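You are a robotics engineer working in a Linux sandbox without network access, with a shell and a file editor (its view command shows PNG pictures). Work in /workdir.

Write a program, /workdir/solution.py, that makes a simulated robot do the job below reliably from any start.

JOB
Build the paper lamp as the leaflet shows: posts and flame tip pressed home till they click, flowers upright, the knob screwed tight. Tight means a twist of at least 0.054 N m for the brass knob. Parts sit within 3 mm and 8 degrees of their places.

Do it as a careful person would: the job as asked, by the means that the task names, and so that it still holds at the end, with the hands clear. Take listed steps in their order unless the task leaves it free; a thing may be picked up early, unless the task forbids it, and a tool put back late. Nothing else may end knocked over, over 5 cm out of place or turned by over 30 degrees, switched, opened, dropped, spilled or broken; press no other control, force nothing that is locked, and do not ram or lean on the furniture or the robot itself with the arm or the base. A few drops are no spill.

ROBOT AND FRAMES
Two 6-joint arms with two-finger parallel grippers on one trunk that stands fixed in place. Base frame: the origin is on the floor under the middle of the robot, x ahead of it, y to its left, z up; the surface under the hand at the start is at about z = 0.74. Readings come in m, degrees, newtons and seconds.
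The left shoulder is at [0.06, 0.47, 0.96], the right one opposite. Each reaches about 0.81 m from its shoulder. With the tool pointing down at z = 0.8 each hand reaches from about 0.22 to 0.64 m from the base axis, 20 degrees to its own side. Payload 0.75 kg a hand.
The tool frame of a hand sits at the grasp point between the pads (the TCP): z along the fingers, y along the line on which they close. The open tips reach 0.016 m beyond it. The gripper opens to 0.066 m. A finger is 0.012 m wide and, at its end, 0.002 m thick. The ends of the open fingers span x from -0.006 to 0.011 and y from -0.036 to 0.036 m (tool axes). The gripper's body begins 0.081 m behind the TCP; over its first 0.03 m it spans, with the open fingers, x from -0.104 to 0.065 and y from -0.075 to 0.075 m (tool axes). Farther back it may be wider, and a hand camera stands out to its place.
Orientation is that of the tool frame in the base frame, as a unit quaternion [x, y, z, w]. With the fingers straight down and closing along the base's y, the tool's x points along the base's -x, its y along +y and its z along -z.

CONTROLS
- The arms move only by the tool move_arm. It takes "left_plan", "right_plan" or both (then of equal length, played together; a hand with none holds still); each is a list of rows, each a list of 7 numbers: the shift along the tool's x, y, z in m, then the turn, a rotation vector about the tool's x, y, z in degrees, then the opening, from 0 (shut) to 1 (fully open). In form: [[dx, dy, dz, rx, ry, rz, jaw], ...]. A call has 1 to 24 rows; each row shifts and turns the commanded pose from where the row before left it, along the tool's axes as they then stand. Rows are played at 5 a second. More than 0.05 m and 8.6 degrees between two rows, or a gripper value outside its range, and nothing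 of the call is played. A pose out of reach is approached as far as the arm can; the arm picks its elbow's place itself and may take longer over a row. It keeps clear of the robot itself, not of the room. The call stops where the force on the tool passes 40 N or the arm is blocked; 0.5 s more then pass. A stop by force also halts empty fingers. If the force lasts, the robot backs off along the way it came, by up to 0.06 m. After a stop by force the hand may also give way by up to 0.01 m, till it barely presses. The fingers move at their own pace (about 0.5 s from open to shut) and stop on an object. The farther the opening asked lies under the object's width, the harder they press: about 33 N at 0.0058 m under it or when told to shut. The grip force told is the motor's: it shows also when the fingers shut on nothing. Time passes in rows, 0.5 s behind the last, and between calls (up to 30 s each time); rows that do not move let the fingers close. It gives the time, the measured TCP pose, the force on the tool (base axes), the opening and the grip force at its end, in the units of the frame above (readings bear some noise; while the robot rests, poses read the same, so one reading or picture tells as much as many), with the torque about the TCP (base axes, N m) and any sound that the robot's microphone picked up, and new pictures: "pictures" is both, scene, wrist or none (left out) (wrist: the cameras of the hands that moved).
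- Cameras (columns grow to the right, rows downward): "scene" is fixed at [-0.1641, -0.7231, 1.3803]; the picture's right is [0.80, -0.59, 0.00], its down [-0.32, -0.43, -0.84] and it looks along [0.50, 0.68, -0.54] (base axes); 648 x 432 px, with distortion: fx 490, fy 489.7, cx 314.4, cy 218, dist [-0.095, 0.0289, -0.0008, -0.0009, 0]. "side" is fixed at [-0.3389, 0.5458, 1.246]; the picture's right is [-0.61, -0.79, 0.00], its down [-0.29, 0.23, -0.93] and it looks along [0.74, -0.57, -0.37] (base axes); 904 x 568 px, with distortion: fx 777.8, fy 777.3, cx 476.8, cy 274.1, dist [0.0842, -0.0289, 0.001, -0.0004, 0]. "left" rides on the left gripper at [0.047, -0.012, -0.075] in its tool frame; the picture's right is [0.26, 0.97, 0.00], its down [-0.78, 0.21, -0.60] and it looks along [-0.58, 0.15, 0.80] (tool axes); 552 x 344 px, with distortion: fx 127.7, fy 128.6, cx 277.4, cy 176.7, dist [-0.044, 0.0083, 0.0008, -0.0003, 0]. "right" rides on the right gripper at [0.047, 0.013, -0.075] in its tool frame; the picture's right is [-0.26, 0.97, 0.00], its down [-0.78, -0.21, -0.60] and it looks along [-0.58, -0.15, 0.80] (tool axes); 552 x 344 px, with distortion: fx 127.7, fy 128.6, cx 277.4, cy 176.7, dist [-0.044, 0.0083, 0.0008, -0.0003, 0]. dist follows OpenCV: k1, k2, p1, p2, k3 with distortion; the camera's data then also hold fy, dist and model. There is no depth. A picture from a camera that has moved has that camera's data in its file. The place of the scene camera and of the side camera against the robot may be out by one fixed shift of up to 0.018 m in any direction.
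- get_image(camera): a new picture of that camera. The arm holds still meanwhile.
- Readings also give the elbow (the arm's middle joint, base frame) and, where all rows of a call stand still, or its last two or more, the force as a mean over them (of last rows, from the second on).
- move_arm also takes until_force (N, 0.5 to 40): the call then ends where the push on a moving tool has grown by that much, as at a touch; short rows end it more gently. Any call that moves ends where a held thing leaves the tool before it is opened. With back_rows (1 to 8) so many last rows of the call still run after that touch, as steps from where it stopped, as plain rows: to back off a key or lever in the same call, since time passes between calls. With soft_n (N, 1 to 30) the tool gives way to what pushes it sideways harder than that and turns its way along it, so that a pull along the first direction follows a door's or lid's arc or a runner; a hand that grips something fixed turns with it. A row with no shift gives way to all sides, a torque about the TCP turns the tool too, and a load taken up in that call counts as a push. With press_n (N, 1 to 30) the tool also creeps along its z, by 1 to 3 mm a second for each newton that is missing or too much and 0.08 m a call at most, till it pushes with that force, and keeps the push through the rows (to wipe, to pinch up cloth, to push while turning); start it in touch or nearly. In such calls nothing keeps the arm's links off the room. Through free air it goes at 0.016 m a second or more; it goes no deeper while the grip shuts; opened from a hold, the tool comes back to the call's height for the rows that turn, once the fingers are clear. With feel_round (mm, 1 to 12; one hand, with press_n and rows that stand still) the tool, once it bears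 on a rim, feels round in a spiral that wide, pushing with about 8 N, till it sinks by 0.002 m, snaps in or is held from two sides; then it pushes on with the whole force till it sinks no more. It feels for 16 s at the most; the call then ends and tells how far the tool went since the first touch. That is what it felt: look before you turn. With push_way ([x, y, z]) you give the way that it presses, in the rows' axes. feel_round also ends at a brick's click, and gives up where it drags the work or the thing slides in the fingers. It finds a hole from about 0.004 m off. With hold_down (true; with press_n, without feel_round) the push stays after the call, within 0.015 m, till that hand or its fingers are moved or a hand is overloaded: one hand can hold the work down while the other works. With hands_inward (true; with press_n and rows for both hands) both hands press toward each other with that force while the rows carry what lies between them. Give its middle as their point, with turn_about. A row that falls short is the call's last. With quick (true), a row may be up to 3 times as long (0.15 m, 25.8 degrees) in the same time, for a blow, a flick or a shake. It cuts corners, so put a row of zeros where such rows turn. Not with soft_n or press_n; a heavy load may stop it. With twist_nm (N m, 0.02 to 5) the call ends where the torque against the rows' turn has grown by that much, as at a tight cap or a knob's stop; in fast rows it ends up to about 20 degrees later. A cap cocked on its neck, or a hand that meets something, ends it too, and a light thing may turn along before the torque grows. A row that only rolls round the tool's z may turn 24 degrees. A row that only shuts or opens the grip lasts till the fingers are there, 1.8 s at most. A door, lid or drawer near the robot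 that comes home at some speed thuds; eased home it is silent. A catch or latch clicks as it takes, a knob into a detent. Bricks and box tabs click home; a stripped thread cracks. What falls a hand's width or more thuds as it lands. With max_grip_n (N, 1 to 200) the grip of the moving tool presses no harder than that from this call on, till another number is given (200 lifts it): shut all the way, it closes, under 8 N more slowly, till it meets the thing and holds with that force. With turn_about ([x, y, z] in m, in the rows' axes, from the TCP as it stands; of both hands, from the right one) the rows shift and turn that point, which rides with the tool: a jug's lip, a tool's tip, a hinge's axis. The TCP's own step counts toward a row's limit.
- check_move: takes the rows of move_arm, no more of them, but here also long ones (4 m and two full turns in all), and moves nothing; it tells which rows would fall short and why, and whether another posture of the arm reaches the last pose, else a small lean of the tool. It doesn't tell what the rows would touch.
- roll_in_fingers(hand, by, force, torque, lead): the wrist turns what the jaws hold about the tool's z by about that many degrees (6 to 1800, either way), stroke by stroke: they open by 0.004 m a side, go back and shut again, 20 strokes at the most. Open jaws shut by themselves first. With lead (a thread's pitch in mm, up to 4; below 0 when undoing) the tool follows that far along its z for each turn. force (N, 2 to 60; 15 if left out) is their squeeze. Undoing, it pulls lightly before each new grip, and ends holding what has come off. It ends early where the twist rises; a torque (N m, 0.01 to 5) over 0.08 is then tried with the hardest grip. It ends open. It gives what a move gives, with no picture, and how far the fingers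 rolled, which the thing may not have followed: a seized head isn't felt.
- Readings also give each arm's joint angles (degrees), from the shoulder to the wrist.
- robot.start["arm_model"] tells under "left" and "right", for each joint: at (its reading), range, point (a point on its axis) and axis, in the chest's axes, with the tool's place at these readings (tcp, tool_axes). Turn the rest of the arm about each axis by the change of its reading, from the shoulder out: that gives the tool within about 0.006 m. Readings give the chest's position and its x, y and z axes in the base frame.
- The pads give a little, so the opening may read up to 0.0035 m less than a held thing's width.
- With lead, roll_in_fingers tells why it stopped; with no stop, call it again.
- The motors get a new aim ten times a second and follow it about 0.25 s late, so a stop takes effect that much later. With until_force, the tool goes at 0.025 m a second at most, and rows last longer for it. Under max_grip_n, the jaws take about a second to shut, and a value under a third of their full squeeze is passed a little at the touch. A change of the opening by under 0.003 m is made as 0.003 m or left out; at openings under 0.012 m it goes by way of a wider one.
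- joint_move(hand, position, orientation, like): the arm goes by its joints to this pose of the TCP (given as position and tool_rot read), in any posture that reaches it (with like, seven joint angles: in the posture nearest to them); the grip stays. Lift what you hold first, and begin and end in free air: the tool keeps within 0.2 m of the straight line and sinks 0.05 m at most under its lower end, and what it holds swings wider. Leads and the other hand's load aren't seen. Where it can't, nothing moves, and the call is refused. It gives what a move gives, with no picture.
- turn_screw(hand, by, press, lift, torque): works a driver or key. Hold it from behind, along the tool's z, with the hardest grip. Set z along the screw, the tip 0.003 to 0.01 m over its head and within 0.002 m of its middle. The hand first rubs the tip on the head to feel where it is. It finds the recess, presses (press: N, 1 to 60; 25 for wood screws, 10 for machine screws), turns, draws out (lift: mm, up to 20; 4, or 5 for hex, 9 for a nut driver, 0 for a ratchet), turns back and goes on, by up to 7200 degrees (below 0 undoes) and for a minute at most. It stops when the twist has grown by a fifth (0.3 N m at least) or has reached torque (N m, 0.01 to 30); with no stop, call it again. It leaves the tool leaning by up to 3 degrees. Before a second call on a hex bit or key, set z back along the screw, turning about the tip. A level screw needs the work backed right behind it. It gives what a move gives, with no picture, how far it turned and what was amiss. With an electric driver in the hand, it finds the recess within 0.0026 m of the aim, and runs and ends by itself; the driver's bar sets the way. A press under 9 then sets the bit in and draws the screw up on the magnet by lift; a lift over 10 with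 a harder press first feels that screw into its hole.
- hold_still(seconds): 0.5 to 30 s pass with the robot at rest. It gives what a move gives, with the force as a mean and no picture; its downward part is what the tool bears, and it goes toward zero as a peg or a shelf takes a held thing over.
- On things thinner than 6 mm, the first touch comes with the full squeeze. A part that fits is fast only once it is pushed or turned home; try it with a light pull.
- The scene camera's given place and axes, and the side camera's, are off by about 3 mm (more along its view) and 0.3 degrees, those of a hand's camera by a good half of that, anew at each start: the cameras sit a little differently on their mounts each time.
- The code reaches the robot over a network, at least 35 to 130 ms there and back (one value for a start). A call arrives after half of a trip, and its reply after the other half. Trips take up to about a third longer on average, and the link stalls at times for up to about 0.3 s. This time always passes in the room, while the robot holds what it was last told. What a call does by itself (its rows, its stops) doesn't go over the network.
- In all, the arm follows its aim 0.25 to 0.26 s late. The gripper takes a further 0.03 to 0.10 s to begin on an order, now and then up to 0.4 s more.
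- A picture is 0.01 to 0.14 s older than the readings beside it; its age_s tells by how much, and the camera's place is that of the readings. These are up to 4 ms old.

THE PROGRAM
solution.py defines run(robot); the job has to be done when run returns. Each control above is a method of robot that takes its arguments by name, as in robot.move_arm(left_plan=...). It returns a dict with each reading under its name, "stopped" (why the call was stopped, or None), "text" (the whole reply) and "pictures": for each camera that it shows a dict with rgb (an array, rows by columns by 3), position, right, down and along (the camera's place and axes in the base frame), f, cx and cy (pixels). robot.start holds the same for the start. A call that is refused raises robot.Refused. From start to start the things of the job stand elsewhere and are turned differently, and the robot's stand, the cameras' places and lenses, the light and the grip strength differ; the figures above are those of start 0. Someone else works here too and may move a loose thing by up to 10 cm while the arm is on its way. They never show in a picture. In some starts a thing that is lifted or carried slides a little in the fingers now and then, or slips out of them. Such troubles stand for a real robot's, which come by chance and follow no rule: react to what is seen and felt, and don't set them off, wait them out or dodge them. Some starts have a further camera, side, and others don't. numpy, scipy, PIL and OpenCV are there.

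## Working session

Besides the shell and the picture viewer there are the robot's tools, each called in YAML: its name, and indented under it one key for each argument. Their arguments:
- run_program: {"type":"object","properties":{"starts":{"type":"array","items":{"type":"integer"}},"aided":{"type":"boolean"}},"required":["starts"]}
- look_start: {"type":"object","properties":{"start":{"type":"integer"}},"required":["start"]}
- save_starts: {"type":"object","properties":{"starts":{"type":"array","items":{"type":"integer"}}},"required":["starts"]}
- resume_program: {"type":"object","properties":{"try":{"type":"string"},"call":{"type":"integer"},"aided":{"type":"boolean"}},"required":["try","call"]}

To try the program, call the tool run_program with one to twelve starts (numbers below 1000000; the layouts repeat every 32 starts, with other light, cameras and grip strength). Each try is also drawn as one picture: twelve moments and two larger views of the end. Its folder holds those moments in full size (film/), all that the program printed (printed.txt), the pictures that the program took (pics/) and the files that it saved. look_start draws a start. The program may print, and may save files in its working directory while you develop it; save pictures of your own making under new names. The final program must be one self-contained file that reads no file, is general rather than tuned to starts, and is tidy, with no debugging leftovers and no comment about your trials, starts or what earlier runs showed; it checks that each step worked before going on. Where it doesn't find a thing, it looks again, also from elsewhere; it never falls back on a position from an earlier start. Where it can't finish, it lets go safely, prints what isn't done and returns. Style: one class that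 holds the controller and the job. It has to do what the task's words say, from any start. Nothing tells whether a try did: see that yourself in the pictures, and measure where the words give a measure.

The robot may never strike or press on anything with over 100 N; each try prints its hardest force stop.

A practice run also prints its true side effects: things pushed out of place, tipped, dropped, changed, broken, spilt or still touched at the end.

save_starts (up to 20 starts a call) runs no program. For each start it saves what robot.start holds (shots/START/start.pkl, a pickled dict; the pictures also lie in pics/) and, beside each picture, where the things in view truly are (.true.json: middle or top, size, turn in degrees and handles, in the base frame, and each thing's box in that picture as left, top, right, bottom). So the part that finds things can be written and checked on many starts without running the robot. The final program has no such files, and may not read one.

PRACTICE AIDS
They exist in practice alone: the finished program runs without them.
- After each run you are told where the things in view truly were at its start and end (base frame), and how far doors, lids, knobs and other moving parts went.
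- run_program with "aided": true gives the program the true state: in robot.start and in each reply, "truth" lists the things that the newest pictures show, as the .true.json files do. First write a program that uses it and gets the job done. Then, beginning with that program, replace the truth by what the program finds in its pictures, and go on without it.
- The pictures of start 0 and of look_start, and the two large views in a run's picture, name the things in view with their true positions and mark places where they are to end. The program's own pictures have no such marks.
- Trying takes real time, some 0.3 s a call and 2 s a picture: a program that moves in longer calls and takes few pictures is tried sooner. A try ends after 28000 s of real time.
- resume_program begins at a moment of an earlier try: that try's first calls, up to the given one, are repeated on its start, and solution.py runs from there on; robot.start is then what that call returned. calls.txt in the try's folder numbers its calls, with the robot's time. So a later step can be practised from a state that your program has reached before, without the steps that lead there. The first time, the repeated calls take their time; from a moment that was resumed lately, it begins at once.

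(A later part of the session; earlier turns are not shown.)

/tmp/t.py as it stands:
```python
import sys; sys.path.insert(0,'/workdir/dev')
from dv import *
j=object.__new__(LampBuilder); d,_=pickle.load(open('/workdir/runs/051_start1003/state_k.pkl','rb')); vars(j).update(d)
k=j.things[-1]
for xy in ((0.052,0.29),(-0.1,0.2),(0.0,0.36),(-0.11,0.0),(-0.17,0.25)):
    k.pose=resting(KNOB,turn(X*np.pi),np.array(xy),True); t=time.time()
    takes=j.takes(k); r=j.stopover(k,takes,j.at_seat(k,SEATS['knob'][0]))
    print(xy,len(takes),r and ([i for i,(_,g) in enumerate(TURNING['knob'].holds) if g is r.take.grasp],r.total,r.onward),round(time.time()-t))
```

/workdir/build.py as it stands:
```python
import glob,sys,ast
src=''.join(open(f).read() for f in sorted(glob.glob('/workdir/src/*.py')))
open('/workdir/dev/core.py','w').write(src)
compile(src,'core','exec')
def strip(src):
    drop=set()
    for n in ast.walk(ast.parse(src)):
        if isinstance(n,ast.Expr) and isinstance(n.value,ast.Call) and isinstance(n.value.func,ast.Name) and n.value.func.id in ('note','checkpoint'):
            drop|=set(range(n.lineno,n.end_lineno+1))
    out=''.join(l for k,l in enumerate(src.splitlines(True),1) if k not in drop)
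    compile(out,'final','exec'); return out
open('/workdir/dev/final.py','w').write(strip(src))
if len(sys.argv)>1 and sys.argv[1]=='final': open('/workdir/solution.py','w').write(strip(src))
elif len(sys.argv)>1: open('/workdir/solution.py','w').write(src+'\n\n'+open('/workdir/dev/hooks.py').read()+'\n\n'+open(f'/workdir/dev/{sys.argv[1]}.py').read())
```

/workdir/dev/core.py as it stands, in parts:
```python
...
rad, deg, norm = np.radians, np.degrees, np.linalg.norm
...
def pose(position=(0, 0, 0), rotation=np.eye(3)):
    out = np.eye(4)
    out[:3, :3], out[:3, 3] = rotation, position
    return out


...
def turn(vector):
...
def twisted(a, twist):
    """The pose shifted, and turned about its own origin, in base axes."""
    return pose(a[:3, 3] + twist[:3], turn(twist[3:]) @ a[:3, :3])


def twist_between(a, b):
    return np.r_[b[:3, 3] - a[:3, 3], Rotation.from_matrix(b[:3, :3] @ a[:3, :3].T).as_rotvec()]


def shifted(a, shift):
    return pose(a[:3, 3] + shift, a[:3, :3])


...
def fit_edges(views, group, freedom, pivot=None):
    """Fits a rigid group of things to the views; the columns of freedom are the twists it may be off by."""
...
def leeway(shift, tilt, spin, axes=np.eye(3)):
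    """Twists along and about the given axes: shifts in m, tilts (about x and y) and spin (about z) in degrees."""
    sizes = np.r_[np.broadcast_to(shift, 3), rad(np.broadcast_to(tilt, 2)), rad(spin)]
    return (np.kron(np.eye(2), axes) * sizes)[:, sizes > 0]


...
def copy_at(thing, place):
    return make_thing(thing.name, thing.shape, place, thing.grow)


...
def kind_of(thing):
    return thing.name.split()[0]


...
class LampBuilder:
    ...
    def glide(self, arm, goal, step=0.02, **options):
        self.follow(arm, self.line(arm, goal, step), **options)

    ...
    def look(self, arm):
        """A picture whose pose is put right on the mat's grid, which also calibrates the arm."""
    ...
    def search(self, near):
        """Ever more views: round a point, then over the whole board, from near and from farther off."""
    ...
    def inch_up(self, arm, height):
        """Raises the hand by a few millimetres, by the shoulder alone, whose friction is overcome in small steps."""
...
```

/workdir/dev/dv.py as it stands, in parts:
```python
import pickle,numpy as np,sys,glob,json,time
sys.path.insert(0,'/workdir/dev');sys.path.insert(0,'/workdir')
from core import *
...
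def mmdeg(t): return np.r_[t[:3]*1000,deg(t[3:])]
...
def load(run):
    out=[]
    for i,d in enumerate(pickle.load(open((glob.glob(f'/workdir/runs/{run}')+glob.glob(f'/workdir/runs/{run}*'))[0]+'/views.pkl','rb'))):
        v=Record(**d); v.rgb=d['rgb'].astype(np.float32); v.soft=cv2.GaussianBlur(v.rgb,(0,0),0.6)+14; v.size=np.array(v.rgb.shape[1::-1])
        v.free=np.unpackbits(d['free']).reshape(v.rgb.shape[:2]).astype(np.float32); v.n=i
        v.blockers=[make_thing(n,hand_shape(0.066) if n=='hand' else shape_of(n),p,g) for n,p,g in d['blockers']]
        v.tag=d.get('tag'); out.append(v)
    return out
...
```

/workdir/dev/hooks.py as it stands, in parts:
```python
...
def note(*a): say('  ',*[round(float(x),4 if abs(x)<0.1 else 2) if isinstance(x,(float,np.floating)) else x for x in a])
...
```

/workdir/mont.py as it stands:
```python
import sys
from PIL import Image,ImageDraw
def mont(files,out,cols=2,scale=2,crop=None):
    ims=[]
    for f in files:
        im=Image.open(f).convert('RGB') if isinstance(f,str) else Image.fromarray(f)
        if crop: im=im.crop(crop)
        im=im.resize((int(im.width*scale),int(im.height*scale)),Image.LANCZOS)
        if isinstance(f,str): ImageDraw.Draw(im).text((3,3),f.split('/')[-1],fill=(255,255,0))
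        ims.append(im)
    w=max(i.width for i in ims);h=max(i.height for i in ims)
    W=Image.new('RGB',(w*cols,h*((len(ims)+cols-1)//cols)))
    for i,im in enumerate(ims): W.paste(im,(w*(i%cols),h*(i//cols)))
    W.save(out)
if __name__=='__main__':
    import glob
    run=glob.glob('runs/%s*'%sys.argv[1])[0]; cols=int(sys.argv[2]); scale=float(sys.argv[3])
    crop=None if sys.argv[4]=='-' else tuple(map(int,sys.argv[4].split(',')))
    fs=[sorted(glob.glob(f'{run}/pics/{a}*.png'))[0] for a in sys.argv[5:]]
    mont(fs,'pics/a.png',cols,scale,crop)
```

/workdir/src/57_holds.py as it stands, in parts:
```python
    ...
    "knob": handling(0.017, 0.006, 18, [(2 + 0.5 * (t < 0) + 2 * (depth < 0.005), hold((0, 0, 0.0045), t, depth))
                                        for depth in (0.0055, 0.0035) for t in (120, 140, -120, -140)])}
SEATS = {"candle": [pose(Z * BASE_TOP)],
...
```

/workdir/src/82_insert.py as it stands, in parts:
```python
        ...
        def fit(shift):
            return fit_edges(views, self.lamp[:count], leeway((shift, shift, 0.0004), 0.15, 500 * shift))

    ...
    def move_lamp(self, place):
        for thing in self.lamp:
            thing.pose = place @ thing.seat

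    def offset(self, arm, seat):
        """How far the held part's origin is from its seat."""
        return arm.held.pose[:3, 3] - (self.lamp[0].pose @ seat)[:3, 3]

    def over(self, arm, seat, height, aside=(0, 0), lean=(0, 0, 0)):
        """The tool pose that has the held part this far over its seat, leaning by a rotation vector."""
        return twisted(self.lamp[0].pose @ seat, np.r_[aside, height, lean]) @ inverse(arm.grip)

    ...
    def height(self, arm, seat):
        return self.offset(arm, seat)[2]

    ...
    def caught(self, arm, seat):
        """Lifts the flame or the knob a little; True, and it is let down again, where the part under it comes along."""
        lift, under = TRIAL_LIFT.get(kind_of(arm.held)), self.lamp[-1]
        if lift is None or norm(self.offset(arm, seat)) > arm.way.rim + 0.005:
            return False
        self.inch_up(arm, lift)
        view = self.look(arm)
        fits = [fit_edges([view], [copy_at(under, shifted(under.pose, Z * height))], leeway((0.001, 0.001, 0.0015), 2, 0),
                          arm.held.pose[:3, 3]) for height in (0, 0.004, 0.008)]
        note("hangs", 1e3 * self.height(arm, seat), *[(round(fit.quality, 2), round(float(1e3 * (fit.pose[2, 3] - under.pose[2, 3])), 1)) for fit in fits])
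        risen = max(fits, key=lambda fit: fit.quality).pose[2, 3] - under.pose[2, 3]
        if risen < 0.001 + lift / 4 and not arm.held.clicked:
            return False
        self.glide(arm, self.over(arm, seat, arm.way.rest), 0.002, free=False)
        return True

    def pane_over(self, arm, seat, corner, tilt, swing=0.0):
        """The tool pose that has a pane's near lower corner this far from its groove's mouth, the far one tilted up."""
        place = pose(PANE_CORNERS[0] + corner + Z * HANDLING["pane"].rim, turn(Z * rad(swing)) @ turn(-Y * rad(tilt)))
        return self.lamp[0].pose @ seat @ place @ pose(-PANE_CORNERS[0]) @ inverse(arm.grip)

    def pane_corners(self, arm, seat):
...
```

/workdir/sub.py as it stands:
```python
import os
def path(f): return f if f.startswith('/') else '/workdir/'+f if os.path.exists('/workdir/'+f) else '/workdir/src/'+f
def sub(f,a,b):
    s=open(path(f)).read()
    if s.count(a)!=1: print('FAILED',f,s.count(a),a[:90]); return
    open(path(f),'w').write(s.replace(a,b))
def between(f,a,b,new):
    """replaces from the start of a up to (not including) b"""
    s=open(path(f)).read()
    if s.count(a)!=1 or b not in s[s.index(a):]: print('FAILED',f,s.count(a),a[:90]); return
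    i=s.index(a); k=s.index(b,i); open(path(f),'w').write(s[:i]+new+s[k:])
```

View /tmp/a.png

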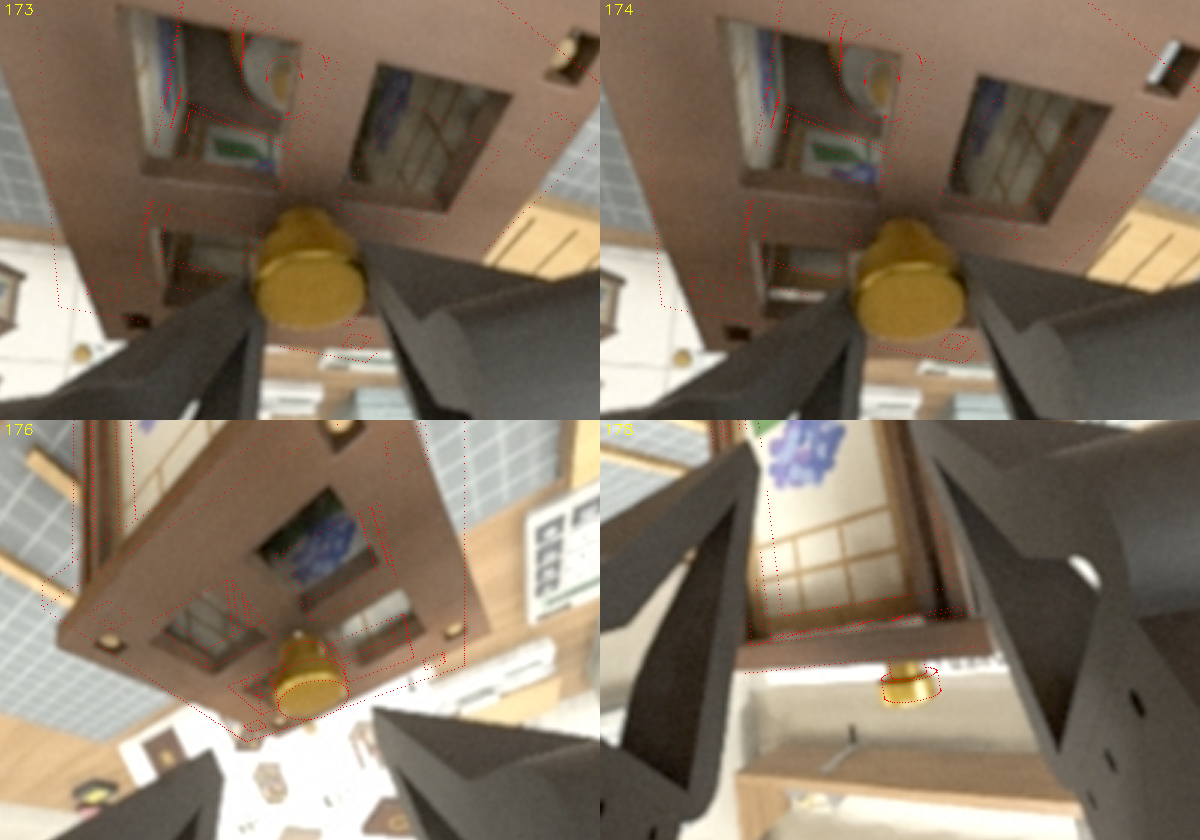

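```bash
cd /workdir && cat > /tmp/h.py <<'E'
import glob,re,sys
for f in sorted(sum((glob.glob(f'/workdir/runs/{p}*/log.txt') for p in sys.argv[1:]),[])):
    L=open(f).read().splitlines()
    k=[i for i,l in enumerate(L) if ' started ' in l]
    if not k: continue
    lamp=[(i,float(l.split()[-1]),float(l.split('lamp')[1].split()[0])) for i,l in enumerate(L) if re.search(r'\]\s+lamp [\d.]+ \d+',l)]
    b=[h for i,h,q in lamp if i<k[0]][-1]; a=[h for i,h,q in lamp if i>k[-1] and q>0.6]
    if not a: continue
    inn=[l for l in L[:k[0]] if '   in [' in l][-1].split('in ')[1]
    print(f.split('/')[-2],len(k),'turn %5.1f later %5.1f'%(a[0]-b,a[-1]-a[0]),inn,L[k[0]].split('started')[1],[l.split('hangs')[1][:7] for l in L[k[0]:] if 'hangs' in l])
E
python3 /tmp/h.py 042 047 052
```

```text
047_start261 1 turn   6.9 later   7.0 [-0.64  0.12  6.84]  4 10 [ 4.23  5.39  6.65] [' 10.19 ', ' 14.68 ']
047_start264 1 turn  -0.0 later  -0.3 [ 1.34  0.23  9.23]  4 10 [-0.13 -0.02  6.53] [' 13.91 ']
047_start266 1 turn   1.3 later   1.2 [-1.02 -0.39  7.88]  4 10 [-2.98  0.60  8.26] [' 13.57 ']
047_start276 1 turn   4.4 later  -9.4 [ 0.64  1.07  7.16]  2 7 [ 4.21  6.16  6.95] [' 12.97 ']
047_start282 1 turn   2.3 later   0.2 [ 0.03 -0.43  6.72]  4 10 [ 1.00  1.89  6.13] [' 9.77 (']
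047_start283 1 turn   0.5 later  -6.7 [-0.40  0.09  6.93]  4 10 [-1.68 -0.18  7.31] [' 14.36 ']
052_start1011 1 turn   2.3 later   0.0 [-0.26 -0.03  7.30]  3 8 [ 2.82  3.10  7.59] [' 10.95 ']
052_start1012 2 turn  -0.2 later  -8.0 [ 1.83 -0.96  9.41]  4 10 [ 1.40  0.09  9.34] [' 12.74 ', ' 16.03 ', ' 15.62 ']
052_start1013 1 turn   1.7 later   1.4 [ 0.41  0.14  7.30]  4 10 [ 1.13  3.51  5.15] [' 8.59 (']
052_start1014 2 turn   2.6 later  -0.3 [ 1.11 -0.34 10.65]  4 10 [-0.71  0.81 10.33] [' 15.6 (', ' 11.69 ']
052_start1015 4 turn  -0.1 later  -8.6 [ 1.14 -0.16  7.92]  4 10 [ 0.33 -0.23  7.72] [' 13.23 ', ' 16.97 ', ' 11.32 ', ' 14.3 (', ' 13.17 ', ' 17.54 ', ' 16.75 ']
052_start1016 3 turn  -0.6 later -10.8 [ 0.56 -0.23 11.62]  1 6 [-1.89  2.14  9.47] [' 14.66 ', ' 12.62 ', ' 16.74 ', ' 14.99 ']
052_start1017 1 turn   0.0 later   0.4 [-0.98  0.11  7.46]  4 10 [-2.14  1.84  6.77] [' 10.53 ']
052_start1018 1 turn   0.8 later   6.8 [ 0.16  0.96  5.93]  3 8 [ 4.35  6.36  6.05] [' 10.79 ', ' 17.75 ']
052_start1019 1 turn  13.7 later  -0.5 [-0.77 -0.04  6.35]  4 10 [-3.58  0.95  6.93] [' 11.11 ', ' 16.42 ']
052_start1020 1 turn   1.6 later  11.6 [ 0.08 -0.33  7.65]  4 10 [-1.43  0.30  7.66] [' 11.84 ']
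```

```bash
cd /workdir && cat > /tmp/k.py <<'E'
import sys,re; sys.path.insert(0,'/workdir/dev')
from dv import *
fs=sorted(sum((glob.glob(f'/workdir/runs/{p}*/views.pkl') for p in ('046','047','049','05')),[]))[int(sys.argv[1])::2]
for f in fs:
    run=f.split('/')[-2]; L=open(f.replace('views.pkl','log.txt')).read().splitlines(); V=None
    for i,l in enumerate(L):
        if ' hangs ' in l:
            V=V or load(run); v=V[int(L[i-1].split('look')[1].split()[0])]
            if v.held!='knob': continue
            B={b.name:b for b in v.blockers}; under=B['lid']; axis=B['knob'].pose[:3,3]
            old=max((fit_edges([v],[copy_at(under,shifted(under.pose,Z*h))],leeway((0.001,0.001,0.0015),2,0),axis) for h in (0,.004,.008)),key=lambda f:f.quality)
            t=time.time()
            guesses=[twisted(under.pose,np.r_[along*(axis-under.pose[:3,3])[:2],h,0,0,rad(a)]) for h in (0,.004,.008) for along,a in ((0,0),(1,0),(1,7),(1,-7),(1,14),(1,-14))]
            new=max((fit_edges([v],[copy_at(under,g)],leeway((0.001,0.001,0.0015),2,2),axis) for g in guesses),key=lambda f:f.quality)
            print(run[:3]+run[9:],'knob+%.1f'%((axis[2]-under.pose[2,3]-0.017)*1e3),'old %.2f %.1f'%(old.quality,(old.pose-under.pose)[2,3]*1e3),'new %.2f %.1f'%(new.quality,(new.pose-under.pose)[2,3]*1e3),'spin %.0f'%mmdeg(twist_between(under.pose,new.pose))[5],flush=True)
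E
(python3 /tmp/k.py 0 > /tmp/s0.txt 2>&1 &  python3 /tmp/k.py 1 > /tmp/s1.txt 2>&1; wait); cat /tmp/s0.txt /tmp/s1.txt | sort -s -k1,1
```

```text
046200 knob+6.2 old 0.89 -0.0 new 0.90 0.0 spin -0
046200 knob+8.6 old 0.92 -0.0 new 0.91 -0.0 spin -0
046200 knob+12.9 old 0.80 -0.1 new 0.81 -0.1 spin 0
046200 knob+1.5 old 0.90 0.9 new 0.90 1.1 spin -0
046200 knob+6.3 old 0.90 5.7 new 0.90 5.8 spin -0
046219 knob+6.8 old 0.77 0.5 new 0.77 0.5 spin 0
046219 knob+11.1 old 0.78 0.7 new 0.76 0.6 spin 0
046219 knob+3.1 old 0.79 2.9 new 0.78 3.1 spin 0
046229 knob+2.0 old 0.76 2.0 new 0.80 2.4 spin -1
046234 knob+0.9 old 0.79 1.4 new 0.79 1.8 spin 0
046234 knob+4.9 old 0.83 5.4 new 0.86 5.2 spin -0
046244 knob+10.4 old 0.90 0.7 new 0.90 0.6 spin 0
046244 knob+4.9 old 0.91 0.5 new 0.91 0.4 spin -0
046244 knob+9.4 old 0.91 0.8 new 0.92 0.8 spin -0
046244 knob+3.8 old 0.90 4.4 new 0.90 4.4 spin -0
04626 knob+8.4 old 0.76 9.4 new 0.85 9.0 spin 0
047261 knob+3.2 old 0.38 0.8 new 0.80 4.0 spin 6
047261 knob+7.7 old 0.44 5.1 new 0.81 8.4 spin 6
047264 knob+6.9 old 0.84 8.6 new 0.86 8.5 spin 0
047266 knob+6.6 old 0.65 6.2 new 0.87 6.5 spin 2
047276 knob+6.0 old 0.37 7.0 new 0.94 7.1 spin 4
047282 knob+2.8 old 0.57 3.0 new 0.96 3.2 spin 3
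047283 knob+7.4 old 0.80 7.2 new 0.81 7.5 spin 0
049261 knob+3.3 old 0.81 3.6 new 0.81 4.0 spin 0
050282 knob+3.7 old 0.79 4.1 new 0.90 4.0 spin 1
0511003 knob+10.5 old 0.53 9.9 new 0.88 10.8 spin 4
0521011 knob+3.9 old 0.56 4.0 new 0.91 3.8 spin 3
0521012 knob+5.7 old 0.93 0.2 new 0.93 0.2 spin 0
0521012 knob+9.0 old 0.92 0.2 new 0.92 0.2 spin 0
0521012 knob+8.6 old 0.90 8.5 new 0.91 8.4 spin -0
0521013 knob+1.6 old 0.56 2.8 new 0.92 3.3 spin 2
0521014 knob+8.6 old 0.92 0.1 new 0.92 0.4 spin 0
0521014 knob+4.7 old 0.53 4.3 new 0.94 4.5 spin 3
0521015 knob+6.2 old 0.88 0.3 new 0.88 0.2 spin 0
0521015 knob+10.0 old 0.85 0.5 new 0.85 0.1 spin 0
0521015 knob+4.3 old 0.90 0.2 new 0.89 -0.2 spin 0
0521015 knob+7.3 old 0.88 0.3 new 0.88 0.1 spin 0
0521015 knob+6.2 old 0.88 0.3 new 0.87 0.2 spin -0
0521015 knob+10.5 old 0.86 0.3 new 0.86 0.7 spin -0
0521015 knob+9.7 old 0.84 11.2 new 0.87 11.1 spin 0
0521016 knob+7.7 old 0.91 -0.2 new 0.91 -0.1 spin -0
0521016 knob+5.6 old 0.91 -0.1 new 0.91 -0.1 spin 0
0521016 knob+9.7 old 0.90 -0.0 new 0.90 0.1 spin -0
0521016 knob+8.0 old 0.88 7.4 new 0.88 7.5 spin 0
0521017 knob+3.5 old 0.73 3.7 new 0.87 3.8 spin 1
0521018 knob+3.8 old 0.52 0.3 new 0.93 4.4 spin 6
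0521018 knob+10.7 old 0.48 2.8 new 0.89 11.6 spin 6
0521019 knob+4.1 old 0.25 -0.7 new 0.85 4.9 spin 14
0521019 knob+9.4 old 0.24 0.1 new 0.84 10.2 spin 14
0521020 knob+4.8 old 0.68 4.6 new 0.85 4.6 spin 2
```

```bash
cd /workdir && sed -n '/def caught/,/return True/p' src/82_insert.py | grep note; cat > /tmp/p.py <<'E'
from sub import *
between('82_insert.py','''        self.inch_up(arm, lift)
''','''    def pane_over(''','''        self.inch_up(arm, lift)
        view, drags, spin = self.look(arm), [np.zeros(6)], 2 * (kind_of(under) == "lid")
        if spin:  # turning the knob may take the lamp along
            drags += [np.r_[self.offset(arm, seat)[:2], 0, 0, 0, rad(angle)] for angle in range(-21, 22, 7)]
        guesses = [twisted(shifted(under.pose, Z * height), drag) for height in (0, 0.004, 0.008) for drag in drags]
        fits = [fit_edges([view], [copy_at(under, guess)], leeway((0.001, 0.001, 0.0015), 2, spin), arm.held.pose[:3, 3])
                for guess in guesses]
        moved = twist_between(under.pose, max(fits, key=lambda fit: fit.quality).pose)
        note("hangs", self.height(arm, seat) * 1e3, max(fit.quality for fit in fits), mmdeg(moved))
        if moved[2] < 0.001 + lift / 4 and not arm.held.clicked:
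            return False
        self.glide(arm, self.over(arm, seat, arm.way.rest), 0.002, free=False)
        self.move_lamp(self.lamp[0].pose @ pose((0, 0, 0), turn(Z * moved[5])))
        return True

''')
sub('57_holds.py','(120, 140, -120, -140)','(118, 128, 138, -118, -128, -138)')
E
PYTHONPATH=/workdir python3 /tmp/p.py; python3 build.py full; sed -i 's/print(xy,len(takes),/print(xy,[[i for i,(_,g) in enumerate(TURNING["knob"].holds) if g is x.grasp] for x in takes],/' /tmp/t.py; python3 /tmp/t.py
```

```text
        note("hangs", 1e3 * self.height(arm, seat), *[(round(fit.quality, 2), round(float(1e3 * (fit.pose[2, 3] - under.pose[2, 3])), 1)) for fit in fits])
(0.052, 0.29) [[2], [1], [5], [4], [8], [7], [11], [10], [9]] ([4], np.float64(1.3248307542391577), np.float64(0.7717442600460386)) 3
(-0.1, 0.2) [[2], [1], [5], [4], [8], [7], [3], [2], [1], [5], [11], [10], [4], [9], [8], [7], [3], [11], [10], [9]] ([4], np.float64(1.3248307542391577), np.float64(0.7717442600460386)) 2
(0.0, 0.36) [[2], [5], [4], [8], [11], [10]] ([4], np.float64(1.3248307542391577), np.float64(0.7717442600460386)) 3
(-0.11, 0.0) [[5], [5], [4], [4], [1], [2], [0], [2], [3], [1], [11], [11], [10], [10], [7], [8], [6], [9], [8], [7]] ([4], np.float64(1.3248307542391577), np.float64(0.7717442600460386)) 7
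(-0.17, 0.25) [[2], [5], [4], [8], [11], [10], [2], [5], [8], [11]] ([4], np.float64(1.3248307542391577), np.float64(0.7717442600460386)) 1
```

```bash
cd /workdir && python3 build.py final && grep -nE "note\(|mmdeg|checkpoint|open\(|imwrite|pickle|truth" solution.py; wc solution.py; awk 'length>130' solution.py | wc -l; python3 -m py_compile solution.py && echo ok; grep -nE "^(class|def) " solution.py
```

```text
  2333  15347 125397 solution.py
0
ok
57:def pose(position=(0, 0, 0), rotation=np.eye(3)):
63:def inverse(a):
67:def apply(a, points):
71:def turn(vector):
80:def unit(v):
84:def wrap(angle, period=2 * np.pi):
88:def twisted(a, twist):
93:def twist_between(a, b):
97:def shifted(a, shift):
101:def heading(a):
105:def tool_pose(position, azimuth=0.0, tilt=0.0):
110:def chain(side, q):
123:def jacobian(side, q, point=None):
129:def joints_for(side, tool):
144:def joints_near(side, q, tool, trust):
153:def dead_band(side, q):
164:def hand_spheres(opening):
180:def make_view(picture):
190:def distort(lens, xy):
199:def project(view, points, camera=None):
207:def rays(view, pixels):
216:def at_height(camera, directions, height):
221:def sample(image, pixels, border=cv2.BORDER_REPLICATE):
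228:def in_sight(view, pixels):
232:def past_fingers(view, eye, opening):
245:def grid_marks(view):
268:def over_mat(marks, camera, margin):
273:def grid_guesses(marks, camera, pivot, span):
303:def fit_grid(marks, camera, prior=None, scales=(2.5, 1.5, 1.0, 0.7, 0.5, 0.4, 0.4)):
329:def box(x, y, z, at=(0, 0)):
334:def prism(width, z, at=(0, 0)):
338:def cylinder(width, z):
344:def contains(blocks, points):
352:def make_shape(solids, holes=(), profile=(), gap=0.002, warm=True):
390:def outline(shape, eye):
402:def passage(block, eye, steps, grow):
414:def hidden(shape, eye, points, grow=-2e-5):
432:def distance(shape, points):
444:def unblocked(view, points, things):
453:def visible_edges(view, group):
467:def edge_profiles(view, points, tangents, warm, pivot, reach):
489:def edge_evidence(view, camera, group):
500:def nearest_edges(edges, width):
512:def best_shift(edges, slope):
529:def fit_edges(views, group, freedom, pivot=None):
566:def leeway(shift, tilt, spin, axes=np.eye(3)):
572:def make_thing(name, shape, place=None, grow=-2e-5):
576:def copy_at(thing, place):
582:def turned(profile, warm=True):
626:def hand_shape(opening):
636:def finger_edges(opening):
645:def board_likeness(view, shifts):
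663:def rests(*leans):
668:def looks(tint, steady, other=()):
682:def tint(view, points, kind):
695:def ground(places, rack=False):
701:def resting(shape, rotation, place, rack=False):
707:def perch(shape, place, others):
715:def middle_of(thing):
719:def kind_of(thing):
723:def is_large(thing):
727:def others_in(view, thing):
731:def contrast(views, thing):
745:def right_way_round(views, post):
755:def fit_part(views, thing, shift, lean):
765:def sightings(views, thing, count=4):
807:def fit_near(views, thing):
819:def cocked(angle):
825:def fit_standing(views, pane):
834:def play_of(thing):
843:def hold(point, tilt, depth):
848:def handling(width, play, count, holds, lift=0.03, **seating):
897:class Stuck(Exception):
901:class Unreachable(Stuck):
905:class LampBuilder:
2325:def run(robot):
```

```bash
cd /workdir && cp solution.py old/final_b.py && cp -r src old/src_ctx14 && md5sum solution.py && sed -n 1,60p solution.py && sed -n 2270,2333p solution.py
```

```text
0a17c848a296705ab2af68b2124500ee  solution.py
"""Builds the paper lamp of the leaflet with two soft-jointed arms.

The hand cameras find their true poses on the grid of the craft board, which
calibrates the arms. Parts are found by fitting edge models to the pictures.
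Each part is put in by the arm that reaches its seat best; the other arm hands
it over where that is needed, and watches the long parts go in.
"""
import contextlib
import functools
import itertools
from types import SimpleNamespace as Record

import cv2
import numpy as np
from scipy.spatial import ConvexHull
from scipy.spatial.distance import cdist
from scipy.spatial.transform import Rotation

rad, deg, norm = np.radians, np.degrees, np.linalg.norm
X, Y, Z = np.eye(3)

# The arms (m, rad, N m / rad).
SHOULDER = {"left": np.array([0.06, 0.47, 0.96]), "right": np.array([0.06, -0.47, 0.96])}
MIRROR = {"left": -1.0, "right": 1.0}
UPPER_ARM, FOREARM, HAND = 0.30585, 0.3, 0.1997
ELBOW_BEND = np.arctan2(0.05955, 0.3)
JOINT_LOW = rad([-170, -100, 22, -170, -100, -170])
JOINT_HIGH = rad([170, 68, 170, 170, 120, 170])
STIFFNESS = np.array([43.0, 265.0, 227.0, 78.0, 37.0, 10.4])
LINK_WEIGHTS = 9.81 * np.array([0.8, 0.85, 0.9])
SAG = rad([0.0, -0.138, -0.108, -0.556, -0.357, 0.0])
DEAD_BAND = rad([0.146, 0.177, 0.43, 0.176, 0.207, 0.184])
BAND_GROWTH = rad([0.0, 0.086, 0.0, 0.1, 0.04, 0.0])
FULL_OPENING = 0.066
PADS = np.array([0.004, 0.0, 0.011])  # where the fingers bear on a part, in the tool frame
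MODEL_SCATTER = np.diag(np.r_[[0.0006] * 3, rad([0.15] * 3)] ** 2)

# A finger, from its inner tip's plane outward: two convex bodies and its outline as the hand camera sees it.
FINGER_BODIES = [1e-3 * np.array(corners) for corners in (
    [(x, y, 16) for x in (-0.6, 9.3) for y in (0, 1.6)]
    + [(20.4, 21, -35), (23, 5, -40), (-23.7, 6.3, -50), (-20, 6, -59), (-22, 25, -59), (24, 25, -59)],
    [(x, y, z) for x, z in ((22, -42), (28.5, -47.5), (31, -54), (20, -82), (-20, -82), (-20, -58)) for y in (5.5, 26)])]
FINGER_OUTLINE = 1e-3 * np.array([[(-2.4, 0.5, 10.7), (-22.5, 6.0, -46.7)], [(2, 0, 16), (7, 0, 16)],
                                  [(9.6, 2.2, 14.5), (14.3, 10.3, -7)]])

# The board's frame has the base frame's axes and heights; its origin is under the lamp base's place on the mat.
DESK_Z, MAT_Z, GRID = 0.74, 0.748, 0.02
MAT_MIDDLE, MAT_HALF = np.array([-0.035, 0.0]), np.array([0.12, 0.44])
DESK_EDGE = -0.19
BLOOM = 0.3  # how far, in pixels, bright areas may spread over their edges
SURVEY = {"right": [(-0.07, -0.1), (-0.06, -0.3), (-0.03, -0.4), (-0.02, -0.15), (-0.1, 0.0)],
          "left": [(-0.1, 0.15), (-0.1, 0.33), (0.0, 0.36), (-0.1, 0.2), (-0.1, 0.03)]}


# Poses are 4 x 4 matrices; a twist is a shift and a rotation vector.

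def pose(position=(0, 0, 0), rotation=np.eye(3)):
    out = np.eye(4)
    out[:3, :3], out[:3, 3] = rotation, position
    return out
            self.lift_clear(arm)
        elif arm.held is not None or self.clearance(arm, [arm.q])[0] < 0.015:
            self.let_go(arm)
            self.move_lamp(self.lamp[0].pose)

    def persist(self, step, *arguments, tries=6):
        """Does a step, and after a mishap frees the hands, looks again and begins it anew."""
        for attempt in range(tries):
            try:
                if not self.lamp[0].sure:
                    self.find_lamp()
                return step(*arguments)
            except (Stuck, self.robot.Refused) as reason:
                print("Trouble: %s." % reason)
                for arm in self.arms:
                    with contextlib.suppress(Stuck, self.robot.Refused):
                        self.withdraw(arm)
                if attempt == tries - 1:
                    raise Stuck(reason) from None

    def find_lamp(self):
        """Looks for the lamp where it stood, then wherever the base may show."""
        base = self.lamp[0]
        last = base.pose
        for views in filter(None, self.search(middle_of(base))):
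            for guess in [last] + [fit.pose for fit in sightings(views, base)[:2]]:
                angle = heading(last) + wrap(heading(guess) - heading(last), np.pi / 2)
                self.move_lamp(pose(guess[:3, 3], turn(Z * angle)))
                with contextlib.suppress(Stuck):
                    return self.see_lamp(views, 0.006)
            self.move_lamp(last)
        raise Stuck("the lamp is not to be found")

    def build(self):
        self.take_stock()
        for kind, seats in SEATS.items():
            if kind == "post":
                self.persist(self.prepare_site)
            for seat in seats:
                self.persist(self.install, self.next_part(kind, seat), seat)

    def left_to_do(self):
        steps = [kind for kind, seats in SEATS.items() for _ in seats]
        return [*steps[max(len(self.lamp) - 1, 0):], "tightening the knob"]

    def finish(self):
        """Puts down what is still held and takes both hands away."""
        for arm in self.arms:
            with contextlib.suppress(Stuck, self.robot.Refused):
                if arm.held is not None:
                    self.put_aside(arm)
            with contextlib.suppress(Stuck, self.robot.Refused):
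                self.park(arm)


def run(robot):
    builder = LampBuilder(robot)
    try:
        builder.build()
        print("The lamp is built.")
    except (Stuck, robot.Refused) as reason:
        print("Not finished, because %s. Not done: %s." % (reason, ", ".join(builder.left_to_do())))
    finally:
        builder.finish()
```

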